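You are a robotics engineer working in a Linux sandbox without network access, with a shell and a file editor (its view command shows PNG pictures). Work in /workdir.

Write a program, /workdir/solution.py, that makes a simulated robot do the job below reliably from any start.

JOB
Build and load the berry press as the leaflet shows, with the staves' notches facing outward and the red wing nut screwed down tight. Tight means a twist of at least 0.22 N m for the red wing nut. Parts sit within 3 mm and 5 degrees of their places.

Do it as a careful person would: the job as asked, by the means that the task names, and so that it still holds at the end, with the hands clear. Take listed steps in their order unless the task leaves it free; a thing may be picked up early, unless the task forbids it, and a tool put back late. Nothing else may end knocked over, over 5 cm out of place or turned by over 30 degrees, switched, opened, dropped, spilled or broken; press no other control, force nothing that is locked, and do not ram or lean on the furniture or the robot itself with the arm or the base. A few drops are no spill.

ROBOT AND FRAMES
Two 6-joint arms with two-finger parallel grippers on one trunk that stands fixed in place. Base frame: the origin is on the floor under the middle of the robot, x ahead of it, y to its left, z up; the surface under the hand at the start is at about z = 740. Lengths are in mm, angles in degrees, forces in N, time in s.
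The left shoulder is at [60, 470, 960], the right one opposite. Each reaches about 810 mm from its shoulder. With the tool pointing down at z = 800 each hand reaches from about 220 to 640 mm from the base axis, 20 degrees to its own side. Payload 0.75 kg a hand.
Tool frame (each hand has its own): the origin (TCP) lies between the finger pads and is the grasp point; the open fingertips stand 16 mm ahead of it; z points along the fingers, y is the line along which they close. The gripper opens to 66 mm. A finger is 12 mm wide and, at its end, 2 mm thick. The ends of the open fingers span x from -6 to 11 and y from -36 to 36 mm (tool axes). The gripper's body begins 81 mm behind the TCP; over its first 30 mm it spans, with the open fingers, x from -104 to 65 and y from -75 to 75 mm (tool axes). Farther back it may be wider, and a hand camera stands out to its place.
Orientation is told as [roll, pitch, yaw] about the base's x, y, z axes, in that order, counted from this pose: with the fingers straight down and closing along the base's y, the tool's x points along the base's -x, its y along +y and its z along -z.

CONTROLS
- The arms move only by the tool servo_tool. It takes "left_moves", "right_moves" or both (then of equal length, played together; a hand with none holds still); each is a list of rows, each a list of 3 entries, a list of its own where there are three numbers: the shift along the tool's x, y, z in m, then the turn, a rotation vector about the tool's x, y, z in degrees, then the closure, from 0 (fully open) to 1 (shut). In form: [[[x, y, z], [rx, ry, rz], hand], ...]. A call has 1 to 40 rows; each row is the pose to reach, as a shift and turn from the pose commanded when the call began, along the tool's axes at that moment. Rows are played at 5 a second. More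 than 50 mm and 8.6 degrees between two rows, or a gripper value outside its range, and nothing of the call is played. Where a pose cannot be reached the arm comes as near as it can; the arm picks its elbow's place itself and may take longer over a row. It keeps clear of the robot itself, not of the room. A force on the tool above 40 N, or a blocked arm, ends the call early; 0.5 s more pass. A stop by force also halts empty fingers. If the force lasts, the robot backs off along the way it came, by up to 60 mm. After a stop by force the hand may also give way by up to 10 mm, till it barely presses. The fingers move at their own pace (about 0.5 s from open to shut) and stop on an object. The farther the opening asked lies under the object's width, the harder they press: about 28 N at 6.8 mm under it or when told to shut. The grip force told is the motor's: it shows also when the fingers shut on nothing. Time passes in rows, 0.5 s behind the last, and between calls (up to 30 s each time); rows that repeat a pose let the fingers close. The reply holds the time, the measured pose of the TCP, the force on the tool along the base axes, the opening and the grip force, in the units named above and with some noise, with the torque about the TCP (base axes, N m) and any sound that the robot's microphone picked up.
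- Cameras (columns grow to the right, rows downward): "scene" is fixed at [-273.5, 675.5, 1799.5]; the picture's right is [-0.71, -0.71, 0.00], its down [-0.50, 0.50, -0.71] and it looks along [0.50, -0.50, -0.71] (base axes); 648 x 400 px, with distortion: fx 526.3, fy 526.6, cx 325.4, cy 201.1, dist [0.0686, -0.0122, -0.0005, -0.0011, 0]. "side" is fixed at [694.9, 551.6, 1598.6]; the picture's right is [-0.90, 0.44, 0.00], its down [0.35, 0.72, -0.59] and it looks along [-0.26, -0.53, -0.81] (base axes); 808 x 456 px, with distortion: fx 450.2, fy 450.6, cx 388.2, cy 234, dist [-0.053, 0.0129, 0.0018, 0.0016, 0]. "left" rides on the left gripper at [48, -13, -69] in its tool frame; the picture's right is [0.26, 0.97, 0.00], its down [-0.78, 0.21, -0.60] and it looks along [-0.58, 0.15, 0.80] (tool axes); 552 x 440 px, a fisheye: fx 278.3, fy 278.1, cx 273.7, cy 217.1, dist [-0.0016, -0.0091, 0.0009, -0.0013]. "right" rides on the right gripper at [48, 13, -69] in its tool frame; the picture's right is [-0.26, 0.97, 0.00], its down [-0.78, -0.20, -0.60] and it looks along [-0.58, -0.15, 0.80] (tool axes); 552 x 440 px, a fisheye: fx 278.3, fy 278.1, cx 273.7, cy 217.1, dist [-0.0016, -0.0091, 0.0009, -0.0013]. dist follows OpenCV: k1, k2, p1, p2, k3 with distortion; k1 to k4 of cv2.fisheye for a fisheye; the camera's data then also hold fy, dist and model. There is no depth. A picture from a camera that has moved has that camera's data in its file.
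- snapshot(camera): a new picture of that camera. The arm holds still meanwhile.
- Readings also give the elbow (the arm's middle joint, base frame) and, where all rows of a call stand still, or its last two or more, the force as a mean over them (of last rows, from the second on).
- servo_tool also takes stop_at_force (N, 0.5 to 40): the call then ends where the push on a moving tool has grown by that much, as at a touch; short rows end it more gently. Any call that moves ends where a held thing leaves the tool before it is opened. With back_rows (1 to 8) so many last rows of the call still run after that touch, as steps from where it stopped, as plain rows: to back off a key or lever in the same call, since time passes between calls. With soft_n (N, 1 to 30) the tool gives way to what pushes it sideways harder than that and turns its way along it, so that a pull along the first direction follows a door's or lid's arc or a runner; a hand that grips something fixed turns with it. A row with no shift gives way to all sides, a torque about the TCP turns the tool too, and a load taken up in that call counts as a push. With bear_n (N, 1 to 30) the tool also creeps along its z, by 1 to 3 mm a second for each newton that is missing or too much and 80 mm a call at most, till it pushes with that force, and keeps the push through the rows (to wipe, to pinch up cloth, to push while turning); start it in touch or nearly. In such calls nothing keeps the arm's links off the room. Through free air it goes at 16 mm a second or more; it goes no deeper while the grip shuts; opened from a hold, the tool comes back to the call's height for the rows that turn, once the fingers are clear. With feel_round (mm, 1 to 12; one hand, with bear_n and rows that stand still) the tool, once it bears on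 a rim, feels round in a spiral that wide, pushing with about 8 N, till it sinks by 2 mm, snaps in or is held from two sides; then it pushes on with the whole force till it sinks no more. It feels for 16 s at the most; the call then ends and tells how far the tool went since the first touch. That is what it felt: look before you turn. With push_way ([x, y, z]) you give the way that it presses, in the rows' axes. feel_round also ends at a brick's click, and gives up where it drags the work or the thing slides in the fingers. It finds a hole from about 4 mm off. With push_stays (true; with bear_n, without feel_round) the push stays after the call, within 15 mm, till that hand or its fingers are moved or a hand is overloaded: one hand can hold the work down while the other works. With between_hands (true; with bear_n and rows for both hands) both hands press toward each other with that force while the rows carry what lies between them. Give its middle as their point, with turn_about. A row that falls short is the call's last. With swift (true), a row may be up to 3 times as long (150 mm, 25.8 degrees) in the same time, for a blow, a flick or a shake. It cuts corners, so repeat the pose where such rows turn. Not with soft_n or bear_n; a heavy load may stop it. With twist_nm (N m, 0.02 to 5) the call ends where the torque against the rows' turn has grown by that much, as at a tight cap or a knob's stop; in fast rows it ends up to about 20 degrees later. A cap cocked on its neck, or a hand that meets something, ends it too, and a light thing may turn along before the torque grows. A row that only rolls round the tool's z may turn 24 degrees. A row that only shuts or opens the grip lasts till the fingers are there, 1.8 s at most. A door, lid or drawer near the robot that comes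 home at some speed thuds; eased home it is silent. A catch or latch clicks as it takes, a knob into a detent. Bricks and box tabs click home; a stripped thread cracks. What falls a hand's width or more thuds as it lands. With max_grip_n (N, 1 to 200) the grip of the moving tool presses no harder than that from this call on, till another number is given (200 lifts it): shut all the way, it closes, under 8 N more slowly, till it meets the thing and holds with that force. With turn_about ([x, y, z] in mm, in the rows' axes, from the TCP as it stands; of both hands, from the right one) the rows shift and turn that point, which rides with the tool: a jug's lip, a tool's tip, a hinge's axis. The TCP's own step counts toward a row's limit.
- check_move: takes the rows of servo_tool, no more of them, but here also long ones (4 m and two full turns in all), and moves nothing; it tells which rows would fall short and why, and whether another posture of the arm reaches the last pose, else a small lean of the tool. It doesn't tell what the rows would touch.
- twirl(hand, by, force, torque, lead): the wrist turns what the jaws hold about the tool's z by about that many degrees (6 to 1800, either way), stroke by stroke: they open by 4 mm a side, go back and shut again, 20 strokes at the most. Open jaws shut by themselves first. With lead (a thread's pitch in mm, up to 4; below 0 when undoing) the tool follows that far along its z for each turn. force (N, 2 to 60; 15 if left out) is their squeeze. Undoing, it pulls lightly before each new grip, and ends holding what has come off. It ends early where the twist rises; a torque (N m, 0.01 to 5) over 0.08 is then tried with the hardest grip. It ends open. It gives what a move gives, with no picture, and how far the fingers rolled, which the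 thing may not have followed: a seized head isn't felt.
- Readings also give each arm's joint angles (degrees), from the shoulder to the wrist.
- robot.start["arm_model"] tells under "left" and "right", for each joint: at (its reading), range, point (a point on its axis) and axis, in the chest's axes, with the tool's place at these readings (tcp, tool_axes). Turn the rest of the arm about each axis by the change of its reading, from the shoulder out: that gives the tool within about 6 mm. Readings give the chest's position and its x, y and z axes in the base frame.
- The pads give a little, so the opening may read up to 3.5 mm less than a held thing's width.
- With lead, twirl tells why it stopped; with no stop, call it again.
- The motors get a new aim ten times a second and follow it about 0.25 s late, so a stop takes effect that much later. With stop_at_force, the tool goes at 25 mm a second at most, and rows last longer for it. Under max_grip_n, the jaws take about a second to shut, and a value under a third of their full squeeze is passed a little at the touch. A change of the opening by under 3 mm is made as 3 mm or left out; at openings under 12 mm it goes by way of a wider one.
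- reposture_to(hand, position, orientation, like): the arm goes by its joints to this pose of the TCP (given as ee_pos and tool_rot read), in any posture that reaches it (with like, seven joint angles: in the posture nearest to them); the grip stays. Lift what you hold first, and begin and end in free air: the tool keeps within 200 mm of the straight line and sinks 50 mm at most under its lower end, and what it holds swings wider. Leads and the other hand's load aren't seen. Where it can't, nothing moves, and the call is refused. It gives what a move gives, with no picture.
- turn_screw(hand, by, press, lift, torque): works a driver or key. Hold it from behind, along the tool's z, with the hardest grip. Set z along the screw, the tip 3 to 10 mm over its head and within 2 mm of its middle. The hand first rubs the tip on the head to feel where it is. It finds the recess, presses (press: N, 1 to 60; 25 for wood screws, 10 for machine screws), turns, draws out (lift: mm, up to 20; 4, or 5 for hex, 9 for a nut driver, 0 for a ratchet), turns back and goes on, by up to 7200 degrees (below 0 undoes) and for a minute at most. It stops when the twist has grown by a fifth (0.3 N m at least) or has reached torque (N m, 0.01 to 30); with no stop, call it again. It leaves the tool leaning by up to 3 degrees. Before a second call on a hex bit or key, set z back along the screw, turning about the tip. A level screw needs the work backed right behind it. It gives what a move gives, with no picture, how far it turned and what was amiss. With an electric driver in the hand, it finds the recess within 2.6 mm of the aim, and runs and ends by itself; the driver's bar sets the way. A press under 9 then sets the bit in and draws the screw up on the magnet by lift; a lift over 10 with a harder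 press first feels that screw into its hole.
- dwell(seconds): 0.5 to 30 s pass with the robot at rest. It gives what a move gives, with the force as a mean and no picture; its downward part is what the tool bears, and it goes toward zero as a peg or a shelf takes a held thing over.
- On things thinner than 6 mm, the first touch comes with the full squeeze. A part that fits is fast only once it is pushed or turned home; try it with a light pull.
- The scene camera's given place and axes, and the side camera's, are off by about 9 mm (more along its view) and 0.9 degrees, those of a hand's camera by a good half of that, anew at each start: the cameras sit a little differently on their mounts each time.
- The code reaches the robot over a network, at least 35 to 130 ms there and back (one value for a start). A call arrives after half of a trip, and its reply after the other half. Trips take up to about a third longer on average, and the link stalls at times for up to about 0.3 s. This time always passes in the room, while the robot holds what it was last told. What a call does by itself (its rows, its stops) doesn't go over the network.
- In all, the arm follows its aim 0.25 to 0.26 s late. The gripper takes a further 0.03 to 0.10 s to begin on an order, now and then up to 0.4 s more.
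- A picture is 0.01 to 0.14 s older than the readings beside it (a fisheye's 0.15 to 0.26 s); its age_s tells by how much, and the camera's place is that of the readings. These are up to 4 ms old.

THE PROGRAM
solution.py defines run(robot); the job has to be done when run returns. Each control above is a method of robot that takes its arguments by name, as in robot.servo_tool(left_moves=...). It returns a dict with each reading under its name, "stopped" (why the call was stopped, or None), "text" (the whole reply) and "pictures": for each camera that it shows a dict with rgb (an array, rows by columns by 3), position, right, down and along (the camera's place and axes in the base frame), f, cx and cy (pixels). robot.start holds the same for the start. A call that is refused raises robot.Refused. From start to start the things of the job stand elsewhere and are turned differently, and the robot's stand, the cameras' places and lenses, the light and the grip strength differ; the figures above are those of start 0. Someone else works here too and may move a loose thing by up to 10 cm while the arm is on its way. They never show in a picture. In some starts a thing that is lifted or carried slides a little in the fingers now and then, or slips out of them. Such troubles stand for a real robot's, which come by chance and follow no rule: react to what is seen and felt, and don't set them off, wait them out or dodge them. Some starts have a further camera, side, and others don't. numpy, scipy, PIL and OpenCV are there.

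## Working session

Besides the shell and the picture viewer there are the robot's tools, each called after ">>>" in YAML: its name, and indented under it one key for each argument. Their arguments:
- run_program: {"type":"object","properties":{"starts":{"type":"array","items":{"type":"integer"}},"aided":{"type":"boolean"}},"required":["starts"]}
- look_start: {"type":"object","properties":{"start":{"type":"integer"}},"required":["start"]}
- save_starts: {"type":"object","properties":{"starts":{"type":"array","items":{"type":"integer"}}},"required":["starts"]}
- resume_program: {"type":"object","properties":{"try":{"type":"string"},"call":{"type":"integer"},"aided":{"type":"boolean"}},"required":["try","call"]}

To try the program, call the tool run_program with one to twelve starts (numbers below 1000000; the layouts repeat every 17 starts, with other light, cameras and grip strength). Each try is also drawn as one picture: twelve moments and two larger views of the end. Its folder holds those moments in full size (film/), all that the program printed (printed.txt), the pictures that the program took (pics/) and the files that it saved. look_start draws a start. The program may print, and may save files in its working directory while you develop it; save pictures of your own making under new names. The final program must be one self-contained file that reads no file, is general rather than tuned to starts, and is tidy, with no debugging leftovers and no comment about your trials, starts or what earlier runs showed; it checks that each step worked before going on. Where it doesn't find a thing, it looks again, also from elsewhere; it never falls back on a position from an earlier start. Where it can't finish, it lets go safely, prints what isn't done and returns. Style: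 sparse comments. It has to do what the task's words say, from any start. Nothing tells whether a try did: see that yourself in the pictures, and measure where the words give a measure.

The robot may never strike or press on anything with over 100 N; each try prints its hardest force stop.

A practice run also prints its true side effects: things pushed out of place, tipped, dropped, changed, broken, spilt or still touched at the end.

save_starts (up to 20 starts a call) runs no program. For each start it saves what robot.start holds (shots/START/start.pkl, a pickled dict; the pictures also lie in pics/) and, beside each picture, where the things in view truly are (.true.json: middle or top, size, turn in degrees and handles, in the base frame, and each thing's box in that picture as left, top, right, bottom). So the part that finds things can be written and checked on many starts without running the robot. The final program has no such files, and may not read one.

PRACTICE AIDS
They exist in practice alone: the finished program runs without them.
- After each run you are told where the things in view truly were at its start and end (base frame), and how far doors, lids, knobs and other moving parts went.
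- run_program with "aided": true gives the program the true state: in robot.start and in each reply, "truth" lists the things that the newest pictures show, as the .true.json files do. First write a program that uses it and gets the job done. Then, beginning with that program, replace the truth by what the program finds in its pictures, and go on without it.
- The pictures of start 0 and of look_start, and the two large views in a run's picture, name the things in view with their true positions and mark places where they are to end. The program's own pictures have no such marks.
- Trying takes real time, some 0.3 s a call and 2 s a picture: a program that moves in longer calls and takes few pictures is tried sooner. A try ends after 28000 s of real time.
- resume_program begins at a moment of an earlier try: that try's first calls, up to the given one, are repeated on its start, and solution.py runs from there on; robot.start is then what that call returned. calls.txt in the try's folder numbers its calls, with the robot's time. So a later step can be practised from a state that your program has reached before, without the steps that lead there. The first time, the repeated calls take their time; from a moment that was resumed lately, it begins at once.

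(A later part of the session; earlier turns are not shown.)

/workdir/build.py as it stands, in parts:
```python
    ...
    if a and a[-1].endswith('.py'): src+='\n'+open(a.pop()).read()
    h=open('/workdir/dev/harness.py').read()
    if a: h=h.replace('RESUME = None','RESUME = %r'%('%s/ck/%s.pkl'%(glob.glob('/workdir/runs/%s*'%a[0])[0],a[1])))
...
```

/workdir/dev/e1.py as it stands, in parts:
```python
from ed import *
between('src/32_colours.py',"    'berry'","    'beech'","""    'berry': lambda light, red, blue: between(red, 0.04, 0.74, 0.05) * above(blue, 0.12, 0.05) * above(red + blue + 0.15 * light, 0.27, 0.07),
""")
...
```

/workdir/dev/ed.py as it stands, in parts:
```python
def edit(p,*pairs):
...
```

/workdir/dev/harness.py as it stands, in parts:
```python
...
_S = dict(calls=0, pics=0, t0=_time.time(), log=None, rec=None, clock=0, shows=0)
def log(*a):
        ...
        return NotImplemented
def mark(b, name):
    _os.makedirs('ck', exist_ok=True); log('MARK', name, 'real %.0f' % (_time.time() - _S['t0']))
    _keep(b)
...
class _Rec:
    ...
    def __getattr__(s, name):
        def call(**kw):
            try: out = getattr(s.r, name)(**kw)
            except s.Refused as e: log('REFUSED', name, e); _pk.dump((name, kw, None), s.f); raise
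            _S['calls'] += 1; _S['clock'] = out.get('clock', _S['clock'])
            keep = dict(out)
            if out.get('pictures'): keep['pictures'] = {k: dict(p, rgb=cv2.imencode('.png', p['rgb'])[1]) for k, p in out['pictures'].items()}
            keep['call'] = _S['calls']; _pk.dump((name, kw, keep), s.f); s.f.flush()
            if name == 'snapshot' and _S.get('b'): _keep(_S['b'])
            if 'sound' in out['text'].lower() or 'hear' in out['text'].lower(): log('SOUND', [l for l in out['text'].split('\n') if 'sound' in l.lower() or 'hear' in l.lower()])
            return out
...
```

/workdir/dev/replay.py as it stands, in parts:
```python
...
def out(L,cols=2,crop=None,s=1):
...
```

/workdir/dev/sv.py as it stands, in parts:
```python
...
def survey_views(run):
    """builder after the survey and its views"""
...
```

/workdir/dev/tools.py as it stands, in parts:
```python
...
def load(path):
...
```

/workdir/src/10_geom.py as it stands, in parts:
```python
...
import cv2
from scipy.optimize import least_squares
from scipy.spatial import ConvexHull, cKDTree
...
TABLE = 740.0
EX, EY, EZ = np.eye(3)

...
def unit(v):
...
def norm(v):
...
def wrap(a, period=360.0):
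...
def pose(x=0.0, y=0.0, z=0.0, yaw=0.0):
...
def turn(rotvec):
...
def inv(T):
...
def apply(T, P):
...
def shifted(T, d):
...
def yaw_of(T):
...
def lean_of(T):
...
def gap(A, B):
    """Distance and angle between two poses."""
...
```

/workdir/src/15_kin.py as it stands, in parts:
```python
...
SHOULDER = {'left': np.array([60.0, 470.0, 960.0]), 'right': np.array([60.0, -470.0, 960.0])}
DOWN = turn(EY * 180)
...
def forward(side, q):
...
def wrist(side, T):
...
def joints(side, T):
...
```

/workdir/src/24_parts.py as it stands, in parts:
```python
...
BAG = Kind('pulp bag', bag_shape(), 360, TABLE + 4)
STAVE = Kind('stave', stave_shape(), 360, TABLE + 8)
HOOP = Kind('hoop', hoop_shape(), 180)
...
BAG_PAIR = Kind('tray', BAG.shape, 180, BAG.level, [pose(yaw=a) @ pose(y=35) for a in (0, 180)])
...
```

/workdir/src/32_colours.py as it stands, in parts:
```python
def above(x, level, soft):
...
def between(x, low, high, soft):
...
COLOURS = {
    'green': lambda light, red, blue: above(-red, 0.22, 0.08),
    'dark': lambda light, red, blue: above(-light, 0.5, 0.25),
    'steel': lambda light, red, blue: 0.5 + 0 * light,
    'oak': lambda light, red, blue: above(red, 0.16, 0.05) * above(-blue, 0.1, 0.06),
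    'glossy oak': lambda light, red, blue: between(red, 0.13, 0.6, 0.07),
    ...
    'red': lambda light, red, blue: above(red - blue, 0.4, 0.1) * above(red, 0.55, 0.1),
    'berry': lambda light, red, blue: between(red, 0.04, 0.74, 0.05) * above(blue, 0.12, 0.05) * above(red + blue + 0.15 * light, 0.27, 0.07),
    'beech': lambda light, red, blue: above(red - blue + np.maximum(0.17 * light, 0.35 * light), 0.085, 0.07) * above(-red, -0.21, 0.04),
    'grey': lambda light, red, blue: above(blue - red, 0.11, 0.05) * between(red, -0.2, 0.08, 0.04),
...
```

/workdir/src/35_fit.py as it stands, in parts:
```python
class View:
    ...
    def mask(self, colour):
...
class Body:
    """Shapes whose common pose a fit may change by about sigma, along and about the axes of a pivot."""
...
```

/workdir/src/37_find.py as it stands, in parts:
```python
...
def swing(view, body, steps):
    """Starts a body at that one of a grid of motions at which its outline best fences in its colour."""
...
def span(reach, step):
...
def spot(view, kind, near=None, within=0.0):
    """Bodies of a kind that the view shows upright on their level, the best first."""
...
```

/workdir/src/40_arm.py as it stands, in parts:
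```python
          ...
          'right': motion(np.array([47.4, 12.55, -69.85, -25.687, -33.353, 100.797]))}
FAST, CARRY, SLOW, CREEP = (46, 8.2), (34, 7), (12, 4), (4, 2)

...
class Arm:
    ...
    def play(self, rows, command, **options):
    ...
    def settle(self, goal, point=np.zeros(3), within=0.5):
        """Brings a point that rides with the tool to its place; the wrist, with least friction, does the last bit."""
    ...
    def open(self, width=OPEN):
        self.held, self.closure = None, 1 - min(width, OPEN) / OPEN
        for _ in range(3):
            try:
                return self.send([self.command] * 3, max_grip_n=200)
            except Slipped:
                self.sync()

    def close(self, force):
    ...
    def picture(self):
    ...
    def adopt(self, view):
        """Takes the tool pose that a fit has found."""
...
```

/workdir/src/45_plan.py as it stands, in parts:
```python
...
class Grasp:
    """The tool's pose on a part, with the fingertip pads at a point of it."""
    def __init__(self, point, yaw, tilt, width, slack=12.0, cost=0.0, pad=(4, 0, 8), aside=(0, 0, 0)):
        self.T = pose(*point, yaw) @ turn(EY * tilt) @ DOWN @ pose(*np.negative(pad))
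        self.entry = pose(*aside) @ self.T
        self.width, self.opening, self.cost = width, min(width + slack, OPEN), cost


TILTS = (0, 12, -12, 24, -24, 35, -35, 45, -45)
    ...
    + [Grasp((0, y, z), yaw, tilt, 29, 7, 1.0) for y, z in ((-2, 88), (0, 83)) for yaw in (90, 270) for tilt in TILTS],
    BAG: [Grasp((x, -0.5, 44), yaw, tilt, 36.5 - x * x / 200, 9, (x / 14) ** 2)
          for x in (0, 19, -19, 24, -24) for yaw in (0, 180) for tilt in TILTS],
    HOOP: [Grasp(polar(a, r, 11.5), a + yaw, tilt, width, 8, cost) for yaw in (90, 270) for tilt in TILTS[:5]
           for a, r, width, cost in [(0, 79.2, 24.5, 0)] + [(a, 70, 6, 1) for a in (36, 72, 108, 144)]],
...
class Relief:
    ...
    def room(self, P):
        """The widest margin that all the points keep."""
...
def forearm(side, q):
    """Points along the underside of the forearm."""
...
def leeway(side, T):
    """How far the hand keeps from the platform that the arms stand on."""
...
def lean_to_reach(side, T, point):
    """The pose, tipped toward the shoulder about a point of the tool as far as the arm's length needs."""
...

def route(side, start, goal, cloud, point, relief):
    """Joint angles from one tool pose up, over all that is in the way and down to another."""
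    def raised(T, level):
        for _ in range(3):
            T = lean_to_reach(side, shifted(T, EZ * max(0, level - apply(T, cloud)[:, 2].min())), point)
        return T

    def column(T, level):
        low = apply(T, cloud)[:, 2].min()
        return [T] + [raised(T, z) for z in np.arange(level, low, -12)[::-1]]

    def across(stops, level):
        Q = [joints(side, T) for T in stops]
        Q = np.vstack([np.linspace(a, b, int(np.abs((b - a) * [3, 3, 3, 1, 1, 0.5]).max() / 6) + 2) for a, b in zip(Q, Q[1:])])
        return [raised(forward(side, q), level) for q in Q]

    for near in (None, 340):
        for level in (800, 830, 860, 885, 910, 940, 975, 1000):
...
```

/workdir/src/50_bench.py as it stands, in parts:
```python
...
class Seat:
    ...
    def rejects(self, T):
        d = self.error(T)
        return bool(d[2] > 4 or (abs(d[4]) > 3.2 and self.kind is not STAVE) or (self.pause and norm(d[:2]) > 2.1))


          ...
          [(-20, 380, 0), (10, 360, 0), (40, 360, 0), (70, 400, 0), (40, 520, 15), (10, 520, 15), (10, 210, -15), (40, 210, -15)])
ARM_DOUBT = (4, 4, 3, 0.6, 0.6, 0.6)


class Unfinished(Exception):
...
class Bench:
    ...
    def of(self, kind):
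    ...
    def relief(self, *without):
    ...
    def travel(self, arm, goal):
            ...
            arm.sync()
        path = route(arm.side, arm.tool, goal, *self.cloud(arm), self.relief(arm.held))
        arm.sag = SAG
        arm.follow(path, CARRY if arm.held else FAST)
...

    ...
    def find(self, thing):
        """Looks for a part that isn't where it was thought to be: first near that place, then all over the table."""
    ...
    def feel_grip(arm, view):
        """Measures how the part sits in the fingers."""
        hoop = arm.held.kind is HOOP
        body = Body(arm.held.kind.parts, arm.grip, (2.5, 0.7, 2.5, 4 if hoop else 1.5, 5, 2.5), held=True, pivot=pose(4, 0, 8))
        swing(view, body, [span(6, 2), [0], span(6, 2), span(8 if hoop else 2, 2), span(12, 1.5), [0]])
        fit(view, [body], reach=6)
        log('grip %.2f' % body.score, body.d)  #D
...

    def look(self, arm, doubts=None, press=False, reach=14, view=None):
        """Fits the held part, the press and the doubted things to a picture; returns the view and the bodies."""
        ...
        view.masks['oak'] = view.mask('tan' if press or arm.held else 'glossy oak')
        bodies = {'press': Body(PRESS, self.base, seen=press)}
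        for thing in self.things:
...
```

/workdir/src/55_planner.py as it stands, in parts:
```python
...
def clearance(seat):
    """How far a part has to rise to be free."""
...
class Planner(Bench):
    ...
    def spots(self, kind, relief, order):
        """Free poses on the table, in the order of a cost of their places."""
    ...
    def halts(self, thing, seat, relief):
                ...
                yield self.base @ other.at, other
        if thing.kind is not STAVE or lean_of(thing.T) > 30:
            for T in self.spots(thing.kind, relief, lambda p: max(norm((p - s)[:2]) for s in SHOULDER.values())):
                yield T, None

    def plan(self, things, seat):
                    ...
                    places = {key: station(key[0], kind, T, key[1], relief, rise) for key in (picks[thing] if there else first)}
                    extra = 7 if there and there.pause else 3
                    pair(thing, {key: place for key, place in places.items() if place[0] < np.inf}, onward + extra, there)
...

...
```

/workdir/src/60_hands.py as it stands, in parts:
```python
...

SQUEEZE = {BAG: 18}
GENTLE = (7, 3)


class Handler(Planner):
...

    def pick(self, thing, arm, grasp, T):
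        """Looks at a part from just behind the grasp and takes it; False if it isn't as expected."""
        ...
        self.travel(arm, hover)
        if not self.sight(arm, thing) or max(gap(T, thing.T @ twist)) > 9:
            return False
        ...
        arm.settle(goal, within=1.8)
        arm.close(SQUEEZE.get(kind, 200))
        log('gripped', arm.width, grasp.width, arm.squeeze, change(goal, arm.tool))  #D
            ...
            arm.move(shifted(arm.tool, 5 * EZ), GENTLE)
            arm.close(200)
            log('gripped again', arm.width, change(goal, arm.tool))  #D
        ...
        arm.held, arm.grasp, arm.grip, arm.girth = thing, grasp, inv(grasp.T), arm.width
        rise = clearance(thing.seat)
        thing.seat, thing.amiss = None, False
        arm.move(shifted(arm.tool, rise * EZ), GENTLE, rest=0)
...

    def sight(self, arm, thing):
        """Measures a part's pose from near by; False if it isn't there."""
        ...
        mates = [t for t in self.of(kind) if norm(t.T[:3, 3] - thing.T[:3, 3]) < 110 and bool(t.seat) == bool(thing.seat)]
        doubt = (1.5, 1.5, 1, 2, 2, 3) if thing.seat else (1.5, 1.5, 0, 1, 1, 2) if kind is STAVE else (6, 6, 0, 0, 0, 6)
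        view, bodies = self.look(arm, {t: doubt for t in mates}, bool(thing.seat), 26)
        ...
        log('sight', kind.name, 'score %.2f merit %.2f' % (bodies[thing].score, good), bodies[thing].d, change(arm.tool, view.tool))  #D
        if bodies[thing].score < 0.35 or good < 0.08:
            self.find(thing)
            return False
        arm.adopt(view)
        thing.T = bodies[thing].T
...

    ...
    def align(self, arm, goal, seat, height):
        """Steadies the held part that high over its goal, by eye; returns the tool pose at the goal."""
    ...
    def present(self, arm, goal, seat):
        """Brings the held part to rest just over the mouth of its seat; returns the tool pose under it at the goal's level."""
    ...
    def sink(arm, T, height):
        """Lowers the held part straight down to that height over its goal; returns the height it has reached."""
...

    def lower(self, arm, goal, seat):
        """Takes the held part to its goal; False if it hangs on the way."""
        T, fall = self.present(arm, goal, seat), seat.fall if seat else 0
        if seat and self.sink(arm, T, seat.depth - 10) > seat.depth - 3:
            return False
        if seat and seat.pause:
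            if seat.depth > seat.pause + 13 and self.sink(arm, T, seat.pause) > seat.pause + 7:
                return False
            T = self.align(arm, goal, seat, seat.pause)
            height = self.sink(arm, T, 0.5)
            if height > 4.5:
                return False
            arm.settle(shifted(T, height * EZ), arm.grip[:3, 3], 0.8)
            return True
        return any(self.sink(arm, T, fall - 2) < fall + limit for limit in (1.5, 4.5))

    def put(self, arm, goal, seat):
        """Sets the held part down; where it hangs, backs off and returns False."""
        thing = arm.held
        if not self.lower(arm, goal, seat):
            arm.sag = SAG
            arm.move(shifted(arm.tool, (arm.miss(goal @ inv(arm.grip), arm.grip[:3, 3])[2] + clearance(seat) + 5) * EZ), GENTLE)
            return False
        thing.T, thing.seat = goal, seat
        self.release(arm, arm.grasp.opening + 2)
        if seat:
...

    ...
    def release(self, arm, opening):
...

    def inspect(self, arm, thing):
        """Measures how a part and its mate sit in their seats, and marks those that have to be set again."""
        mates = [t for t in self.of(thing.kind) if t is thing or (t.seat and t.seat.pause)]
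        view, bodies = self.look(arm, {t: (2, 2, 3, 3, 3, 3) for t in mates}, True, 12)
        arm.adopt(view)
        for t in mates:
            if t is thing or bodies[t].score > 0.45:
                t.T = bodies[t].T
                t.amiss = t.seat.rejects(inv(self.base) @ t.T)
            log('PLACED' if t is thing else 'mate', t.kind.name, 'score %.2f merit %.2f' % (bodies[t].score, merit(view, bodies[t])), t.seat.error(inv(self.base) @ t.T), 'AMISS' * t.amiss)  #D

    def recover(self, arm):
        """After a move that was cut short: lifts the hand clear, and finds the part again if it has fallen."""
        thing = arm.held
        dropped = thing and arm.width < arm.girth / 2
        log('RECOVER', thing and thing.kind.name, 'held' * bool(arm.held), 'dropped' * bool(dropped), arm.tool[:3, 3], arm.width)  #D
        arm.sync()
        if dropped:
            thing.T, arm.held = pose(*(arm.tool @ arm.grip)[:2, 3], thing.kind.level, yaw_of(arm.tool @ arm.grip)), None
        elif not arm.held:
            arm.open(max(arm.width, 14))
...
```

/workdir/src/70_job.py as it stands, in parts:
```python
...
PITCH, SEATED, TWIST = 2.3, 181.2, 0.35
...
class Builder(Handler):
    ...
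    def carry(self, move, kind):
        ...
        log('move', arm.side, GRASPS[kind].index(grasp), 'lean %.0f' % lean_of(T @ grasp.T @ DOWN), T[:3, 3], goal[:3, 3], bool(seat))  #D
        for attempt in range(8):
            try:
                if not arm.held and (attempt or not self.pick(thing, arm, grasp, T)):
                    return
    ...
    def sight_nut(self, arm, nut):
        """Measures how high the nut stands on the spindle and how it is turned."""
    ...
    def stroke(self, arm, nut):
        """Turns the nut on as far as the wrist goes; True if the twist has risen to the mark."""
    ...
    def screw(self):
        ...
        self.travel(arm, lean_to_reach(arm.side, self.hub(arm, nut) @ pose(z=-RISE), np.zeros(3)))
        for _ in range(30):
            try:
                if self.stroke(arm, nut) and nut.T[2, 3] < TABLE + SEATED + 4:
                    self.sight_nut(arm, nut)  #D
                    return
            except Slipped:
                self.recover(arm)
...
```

```bash
cd /workdir && python3 -c "
import pickle; s=pickle.load(open('shots/0/start.pkl','rb')); print(s['arm_model']['left']['range'])"
cd dev && python3 - <<'E'
from ed import *
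edit('src/32_colours.py',("""    'berry': lambda light, red, blue: between(red, 0.04, 0.74, 0.05) * above(blue, 0.12, 0.05) * above(red + blue + 0.15 * light, 0.27, 0.07),
""","""    'berry': lambda light, red, blue: between(red, 0.08, 0.74, 0.05) * above(blue - np.minimum(0.4 * red, 0.1), 0.03, 0.05),
    'pale berry': lambda light, red, blue: above(red, 0.05, 0.1) * above(red + blue, 0.15, 0.15),
"""))
edit('src/45_plan.py',
("""        self.T = pose(*point, yaw) @ turn(EY * tilt) @ DOWN @ pose(*np.negative(pad))
""","""        self.pads = pose(*pad) @ DOWN @ turn(EY * -tilt)
        self.T = pose(*point, yaw) @ inv(self.pads)
"""),
("""    BAG: [Grasp((x, -0.5, 44), yaw, tilt, 36.5 - x * x / 200, 9, (x / 14) ** 2)
          for x in (0, 19, -19, 24, -24) for yaw in (0, 180) for tilt in TILTS],
""","""    BAG: [Grasp((x, -0.5, z), yaw, tilt, 36.5 - x * x / 200, 8, (x / 14) ** 2 + (z - 44) / 10)
          for x in (0, 19, -19, 24, -24) for z in (44, 50) for yaw in (0, 180) for tilt in TILTS],
"""))
between('src/45_plan.py','def route(',None,'''def route(side, start, goal, cloud, point, relief, lowest):
    """Joint angles from one tool pose up, over all that is in the way and down to another."""
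    def raised(T, level):
        for _ in range(3):
            T = lean_to_reach(side, shifted(T, EZ * max(0, level - apply(T, cloud)[:, 2].min())), point)
        return T

    def column(T, level):
        low = apply(T, cloud)[:, 2].min()
        return [T] + [raised(T, z) for z in np.arange(level, low, -12)[::-1]]

    def free(T):
        return leeway(side, T) > 10 and relief.room(np.vstack([apply(T, cloud), forearm(side, joints(side, T))])) >= 12

    def drawn_in(T):
        w = wrist(side, T) * [1, 1, 0]
        return shifted(T, unit(w) * min(0, 340 - norm(w)))

    for stops in ([start, goal], [start, drawn_in(start), drawn_in(goal), goal]):
        Q = [joints(side, T) for T in stops]
        Q = np.vstack([np.linspace(a, b, int(np.abs((b - a) * [3, 3, 3, 1, 1, 0.5]).max() / 6) + 2) for a, b in zip(Q, Q[1:])])
        line = [forward(side, q) for q in Q]
        levels = np.array([next((z for z in range(lowest, 1010, 22) if free(raised(T, z))), 1010) for T in line])
        if levels.max() < 1010:
            break
        log('NO FREE ROUTE', len(stops))  #D
    levels = maximum_filter1d(levels, 7)
    levels = np.minimum(np.maximum.accumulate(levels), np.maximum.accumulate(levels[::-1])[::-1])
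    over = [raised(T, z) for T, z in zip(line, levels)]
    return [joints(side, T) for T in column(start, levels[0]) + over + column(goal, levels[-1])[::-1]]
''')
edit('src/10_geom.py',("from scipy.optimize","from scipy.ndimage import maximum_filter1d\nfrom scipy.optimize"),("EX, EY, EZ = np.eye(3)","EX, EY, EZ = np.eye(3)"))
edit('src/40_arm.py',("(46, 8.2), (34, 7)","(46, 8.2), (28, 7)"))
edit('src/50_bench.py',
("self.relief(arm.held))\n        arm.sag","self.relief(arm.held), 780 if arm.held else 825)\n        arm.sag"),
("""        hoop = arm.held.kind is HOOP
        body = Body(arm.held.kind.parts, arm.grip, (2.5, 0.7, 2.5, 4 if hoop else 1.5, 5, 2.5), held=True, pivot=pose(4, 0, 8))
        swing(view, body, [span(6, 2), [0], span(6, 2), span(8 if hoop else 2, 2), span(12, 1.5), [0]])
""","""        play = PLAY.get(arm.held.kind, (2.5, 0.7, 2.5, 1.5, 5, 2.5))
        droop, twist = (span(2 * s, 2) if s > 3 else [0] for s in play[3::2])
        body = Body(arm.held.kind.parts, arm.grip, play, held=True, pivot=arm.grasp.pads)
        swing(view, body, [span(6, 2), [0], span(6, 2), droop, span(12, 1.5), twist])
"""),
("ARM_DOUBT = (4, 4, 3, 0.6, 0.6, 0.6)\n","ARM_DOUBT = (4, 4, 3, 0.6, 0.6, 0.6)\nPLAY = {BAG: (2.5, 1, 2.5, 1.5, 4, 5), HOOP: (2.5, 0.7, 2.5, 4, 5, 2.5)}\n"),
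("        bodies = {'press'","        view.masks['berry'] = view.mask('pale berry')\n        bodies = {'press'"),
("return bool(d[2] > 4 or (abs(d[4]) > 3.2 and self.kind is not STAVE) or (self.pause and norm(d[:2]) > 2.1))",
 "return bool(d[2] > 4 or (abs(d[4]) > 3.3 and self.kind is not STAVE) or (self.pause and norm(d[:2]) > 2.2))"))
edit('src/55_planner.py',
("""        if thing.kind is not STAVE or lean_of(thing.T) > 30:
            for T in self.spots(thing.kind, relief, lambda p: max(norm((p - s)[:2]) for s in SHOULDER.values())):
                yield T, None
""","""        for T in self.spots(thing.kind, relief, lambda p: max(norm((p - s)[:2]) for s in SHOULDER.values())):
            yield T, None
"""),
("extra = 7 if there and there.pause else 3","extra = (7 if there.pause else 3) if there else 20 if kind is STAVE else 3"))
edit('src/60_hands.py',
("SQUEEZE = {BAG: 18}\n",""),("arm.close(SQUEEZE.get(kind, 200))","arm.close(200)"),
("def pick(self, thing, arm, grasp, T):","def pick(self, thing, arm, grasp, T, rise):"),
("""        if not self.sight(arm, thing) or max""","""        if not self.sight(arm, thing):
            thing.failures[arm.side, grasp] += bool(thing.seat)
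            return False
        if max"""),
("        rise = clearance(thing.seat)\n",""),
("""        if bodies[thing].score < 0.35 or good < 0.08:
            self.find(thing)
            return False
""","""        if bodies[thing].score < 0.35 or (good < 0.08 and not thing.seat):
            if not thing.seat:
                self.find(thing)
            return False
"""),
("doubt = (1.5, 1.5, 1, 2, 2, 3) if thing.seat","doubt = (1.5, 1.5, 0.5, 1, 1, 3) if thing.seat"),
("self.release(arm, arm.grasp.opening + 2)","self.release(arm, min(arm.width + 6, arm.grasp.opening + 2) if thing.kind is BAG else arm.grasp.opening + 2)"))
between('src/60_hands.py','    def lower(','    def put(','''    def lower(self, arm, goal, seat):
        """Takes the held part to its goal; False if it hangs on the way."""
        if seat and seat.pause and gap(arm.tool @ arm.grip, goal)[0] < 10:
            return self.bed(arm, goal, seat, NUDGE)
        T, fall = self.present(arm, goal, seat), seat.fall if seat else 0
        if seat and self.sink(arm, T, seat.depth - 10) > seat.depth - 3:
            return False
        if seat and seat.pause:
            if seat.depth > seat.pause + 13 and self.sink(arm, T, seat.pause) > seat.pause + 7:
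                return False
            return self.bed(arm, goal, seat, seat.pause)
        return any(self.sink(arm, T, fall - 2) < fall + limit for limit in (1.5, 4.5))

    def bed(self, arm, goal, seat, height):
        """The last millimetres into a seat that doesn't guide the part."""
        T = self.align(arm, goal, seat, height)
        height = self.sink(arm, T, 0.5)
        if height < 4.5:
            arm.settle(shifted(T, height * EZ), arm.grip[:3, 3], 0.8)
        return height < 4.5

''')
edit('src/60_hands.py',("GENTLE = (7, 3)\n","GENTLE = (7, 3)\nNUDGE = 3.0\n"))
between('src/60_hands.py','    def inspect(','    def recover(','''    def inspect(self, arm, thing):
        """Measures how a part and its mate sit in their seats, and marks those that have to be set again."""
        pic = arm.picture()
        view, bodies = self.look(arm, {thing: (2, 2, 3, 3, 3, 3)}, True, 12, arm.view(pic))
        error = thing.seat.error(inv(self.base) @ bodies[thing].T)
        log('PLACED', thing.kind.name, 'score %.2f' % bodies[thing].score, error)  #D
        mates = [thing]
        if thing.seat.pause and error[2] < 4:
            mates = [t for t in self.of(thing.kind) if t.seat]
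            for t in mates:
                t.T = pose(*t.T[:2, 3], TABLE + t.seat.at[2, 3], yaw_of(t.T))
            view, bodies = self.look(arm, {t: (2, 2, 0, 0, 0, 3) for t in mates}, True, 12, arm.view(pic))
        arm.adopt(view)
        for t in mates:
            if t is thing or bodies[t].score > 0.55:
                t.T = bodies[t].T
                t.amiss = t.seat.rejects(inv(self.base) @ t.T)
            log('seated' if t is thing else 'mate', t.kind.name, 'score %.2f' % bodies[t].score, t.seat.error(inv(self.base) @ t.T), 'AMISS' * t.amiss, true_error(self, t))  #D

''')
edit('src/70_job.py',
("        for attempt in range(8):\n","        rise = NUDGE if seat and seat.pause and thing.seat is seat else clearance(thing.seat)\n        for attempt in range(8):\n"),
("self.pick(thing, arm, grasp, T))","self.pick(thing, arm, grasp, T, rise))"),
("""        except Slipped:
            tight = abs(arm.reply[arm.side + '_wrist_torque'][2]) > TWIST - 0.05
""","""        except Slipped as why:
            tight = 'torque' in str(why)
"""),
("""        for _ in range(30):
            try:
                if self.stroke(arm, nut) and nut.T[2, 3] < TABLE + SEATED + 4:
                    self.sight_nut(arm, nut)  #D
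                    return
""","""        stops = 0
        for _ in range(30):
            try:
                stops = (stops + 1) * (self.stroke(arm, nut) and nut.T[2, 3] < TABLE + SEATED + 4)
                if stops == 2:
                    self.sight_nut(arm, nut)  #D
                    return
"""))
edit('dev/harness.py',("def mark(b, name):","""def true_error(b, t):
    tr = _S.get('truth') or []; tr = tr.get('things', tr) if isinstance(tr, dict) else tr
    base = [x for x in tr if x['name'] == 'press base']; p = apply(t.T, t.kind.middle)
    c = [x for x in tr if x['name'].split()[-1] == t.kind.name.split()[-1] and norm(x['centre'] - p) < 14]
    if not c or not t.seat: return ''
    B = pose(*base[0]['centre'][:2], TABLE, yaw_of(b.base)) @ pose(y=9.5) if base else b.base
    S = B @ t.seat.at; d = apply(inv(S), c[0]['centre'])
    return 'TRUE%s %s yaw %.1f tilt %s base %s' % ('' if base else '?', d[:3] - [0, 0, t.kind.middle[2]], wrap(c[0]['yaw'] - yaw_of(S), 180), c[0]['tilt'], (B - b.base)[:2, 3])
def mark(b, name):"""),
("            keep = dict(out)\n","            keep = dict(out); _S['truth'] = out.get('truth', _S.get('truth'))\n"))
E
cd .. && python3 build.py && python3 dev/names.py; cat dev/sv.py | head -30; cd dev; timeout 550 python3 plantest.py 3 8
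```

```text
[[-175.0, 175.0], [-104.0, 70.0], [0.0, 0.0], [2.0, 178.0], [-175.0, 175.0], [-105.0, 126.0], [-175.0, 175.0]]
1979 lines
undefined ['.__dict__', '.passed']
unused ['EX', 'camera_pose', 'persistent_id', 'persistent_load', 'reducer_override']
from replay import *
import replay
def survey_views(run):
    """builder after the survey and its views"""
    d=sorted(glob.glob('/workdir/runs/%s*'%run))[0]; last=[int(l[1:].split()[0]) for l in open(d+'/log.txt') if 'MARK survey' in l][0]
    b=state(run,last); V=[]; q={}
    for c in range(1,last+1):
        name,kw,o=calls(run)[c]
        if name=='snapshot': V.append(b.arms[kw['camera']].view(o['pictures'][kw['camera']],q[kw['camera']],66))
        else:
            for s,a in b.arms.items(): a.note(o); q[s]=a.q
    calls.cache_clear(); return b,V
if __name__=='__main__':
    L=[]
    for run in sys.argv[1:]:
        b,V=survey_views(run)
        for i,v in enumerate(V):
            f=spot(v,BOARD)
            if f: print(run,i,v.side,[(x.T[:2,3].round().tolist(),round(yaw_of(x.T)),round(x.score,2),round(x.merit,2)) for x in f[:4]])
        for i in (6,7):
            v=V[i]; L+=[draw(v.pic['rgb'],[],s=1,label=run+' %d'%i),cv2.cvtColor((v.mask('beech')[::-1,::-1]*255).astype(np.uint8),cv2.COLOR_GRAY2BGR)]
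    out(L,4,s=.5)
3 ['l120'] awk 105.3>1.8 D 507/567 |p bag r24 r35 |stave l12 l0 l0 l0 l12 l12 l24 l24 l35 l45 |hoop l0 |board r24 r24 |block r12 r45 |plate r12 |g nut r12 12s
8 ['l30'] awk 105.2>7.0 D 493/737 |p bag l35 l24 |stave l0 l0 l0 l0 l0 l0 l0 l0 l0 l12 |hoop l0 |board r0> l12 r0> l12 |block r35> l0 l45> l0 |plate r12> l0 |g nut r12> l0 22s
```

```bash
cd /workdir/dev && cat > g5.py <<'E'
from sv import *
new=replay.COLOURS['berry']; old=lambda l,r,b: above(r,0.08,0.06)*above(b-0.4*r,0.03,0.05)
for run in sys.argv[1:]:
    b,V=survey_views(run); o=[run]
    for m in (old,new):
        replay.COLOURS['berry']=m
        for v in V: v.masks.pop('berry',0)
        f=sorted((x for v in V for x in spot(v,BAG_PAIR)),key=lambda x:-x.merit); s=sorted((x for v in V for x in spot(v,BAG)),key=lambda x:-x.merit)
        o+=['|',f[0].T[:2,3].round(),'%.0f %.2f'%(yaw_of(f[0].T)%180,f[0].merit),[(x.T[:2,3].round().astype(int).tolist(),round(float(x.merit),2)) for x in s[:2]]]
    print(*o,flush=True)
E
(python3 g5.py 022_start17 022_start19 022_start20 & python3 g5.py 022_start25 022_start27 022_start33; wait) 2>&1 | cut -c1-220
```

```text
022_start17 | [ 304. -189.] 89 0.64 [([343, -187], 1.03), ([343, -187], 1.03)] | [ 304. -189.] 89 0.64 [([343, -187], 1.03), ([343, -187], 1.03)]
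022_start25 | [ 396. -120.] 96 0.99 [([429, -112], 1.03), ([429, -112], 1.02)] | [ 396. -121.] 96 0.99 [([429, -112], 1.06), ([429, -112], 1.06)]
022_start19 | [318. -64.] 78 0.88 [([283, -47], 0.79), ([280, -49], 0.66)] | [318. -64.] 78 0.88 [([283, -47], 0.8), ([282, -45], 0.68)]
022_start27 | [ 370. -215.] 87 0.72 [([336, -213], 0.81), ([409, -219], 0.8)] | [ 370. -215.] 87 0.74 [([409, -219], 0.88), ([409, -219], 0.86)]
022_start20 | [ 391. -267.] 95 0.83 [([359, -272], 0.78), ([431, -269], 0.76)] | [ 391. -267.] 95 0.87 [([431, -269], 0.83), ([359, -272], 0.78)]
022_start33 | [ 262. -261.] 85 0.80 [([227, -258], 0.92), ([296, -263], 0.8)] | [ 262. -261.] 85 0.81 [([227, -258], 0.94), ([296, -263], 0.82)]
```

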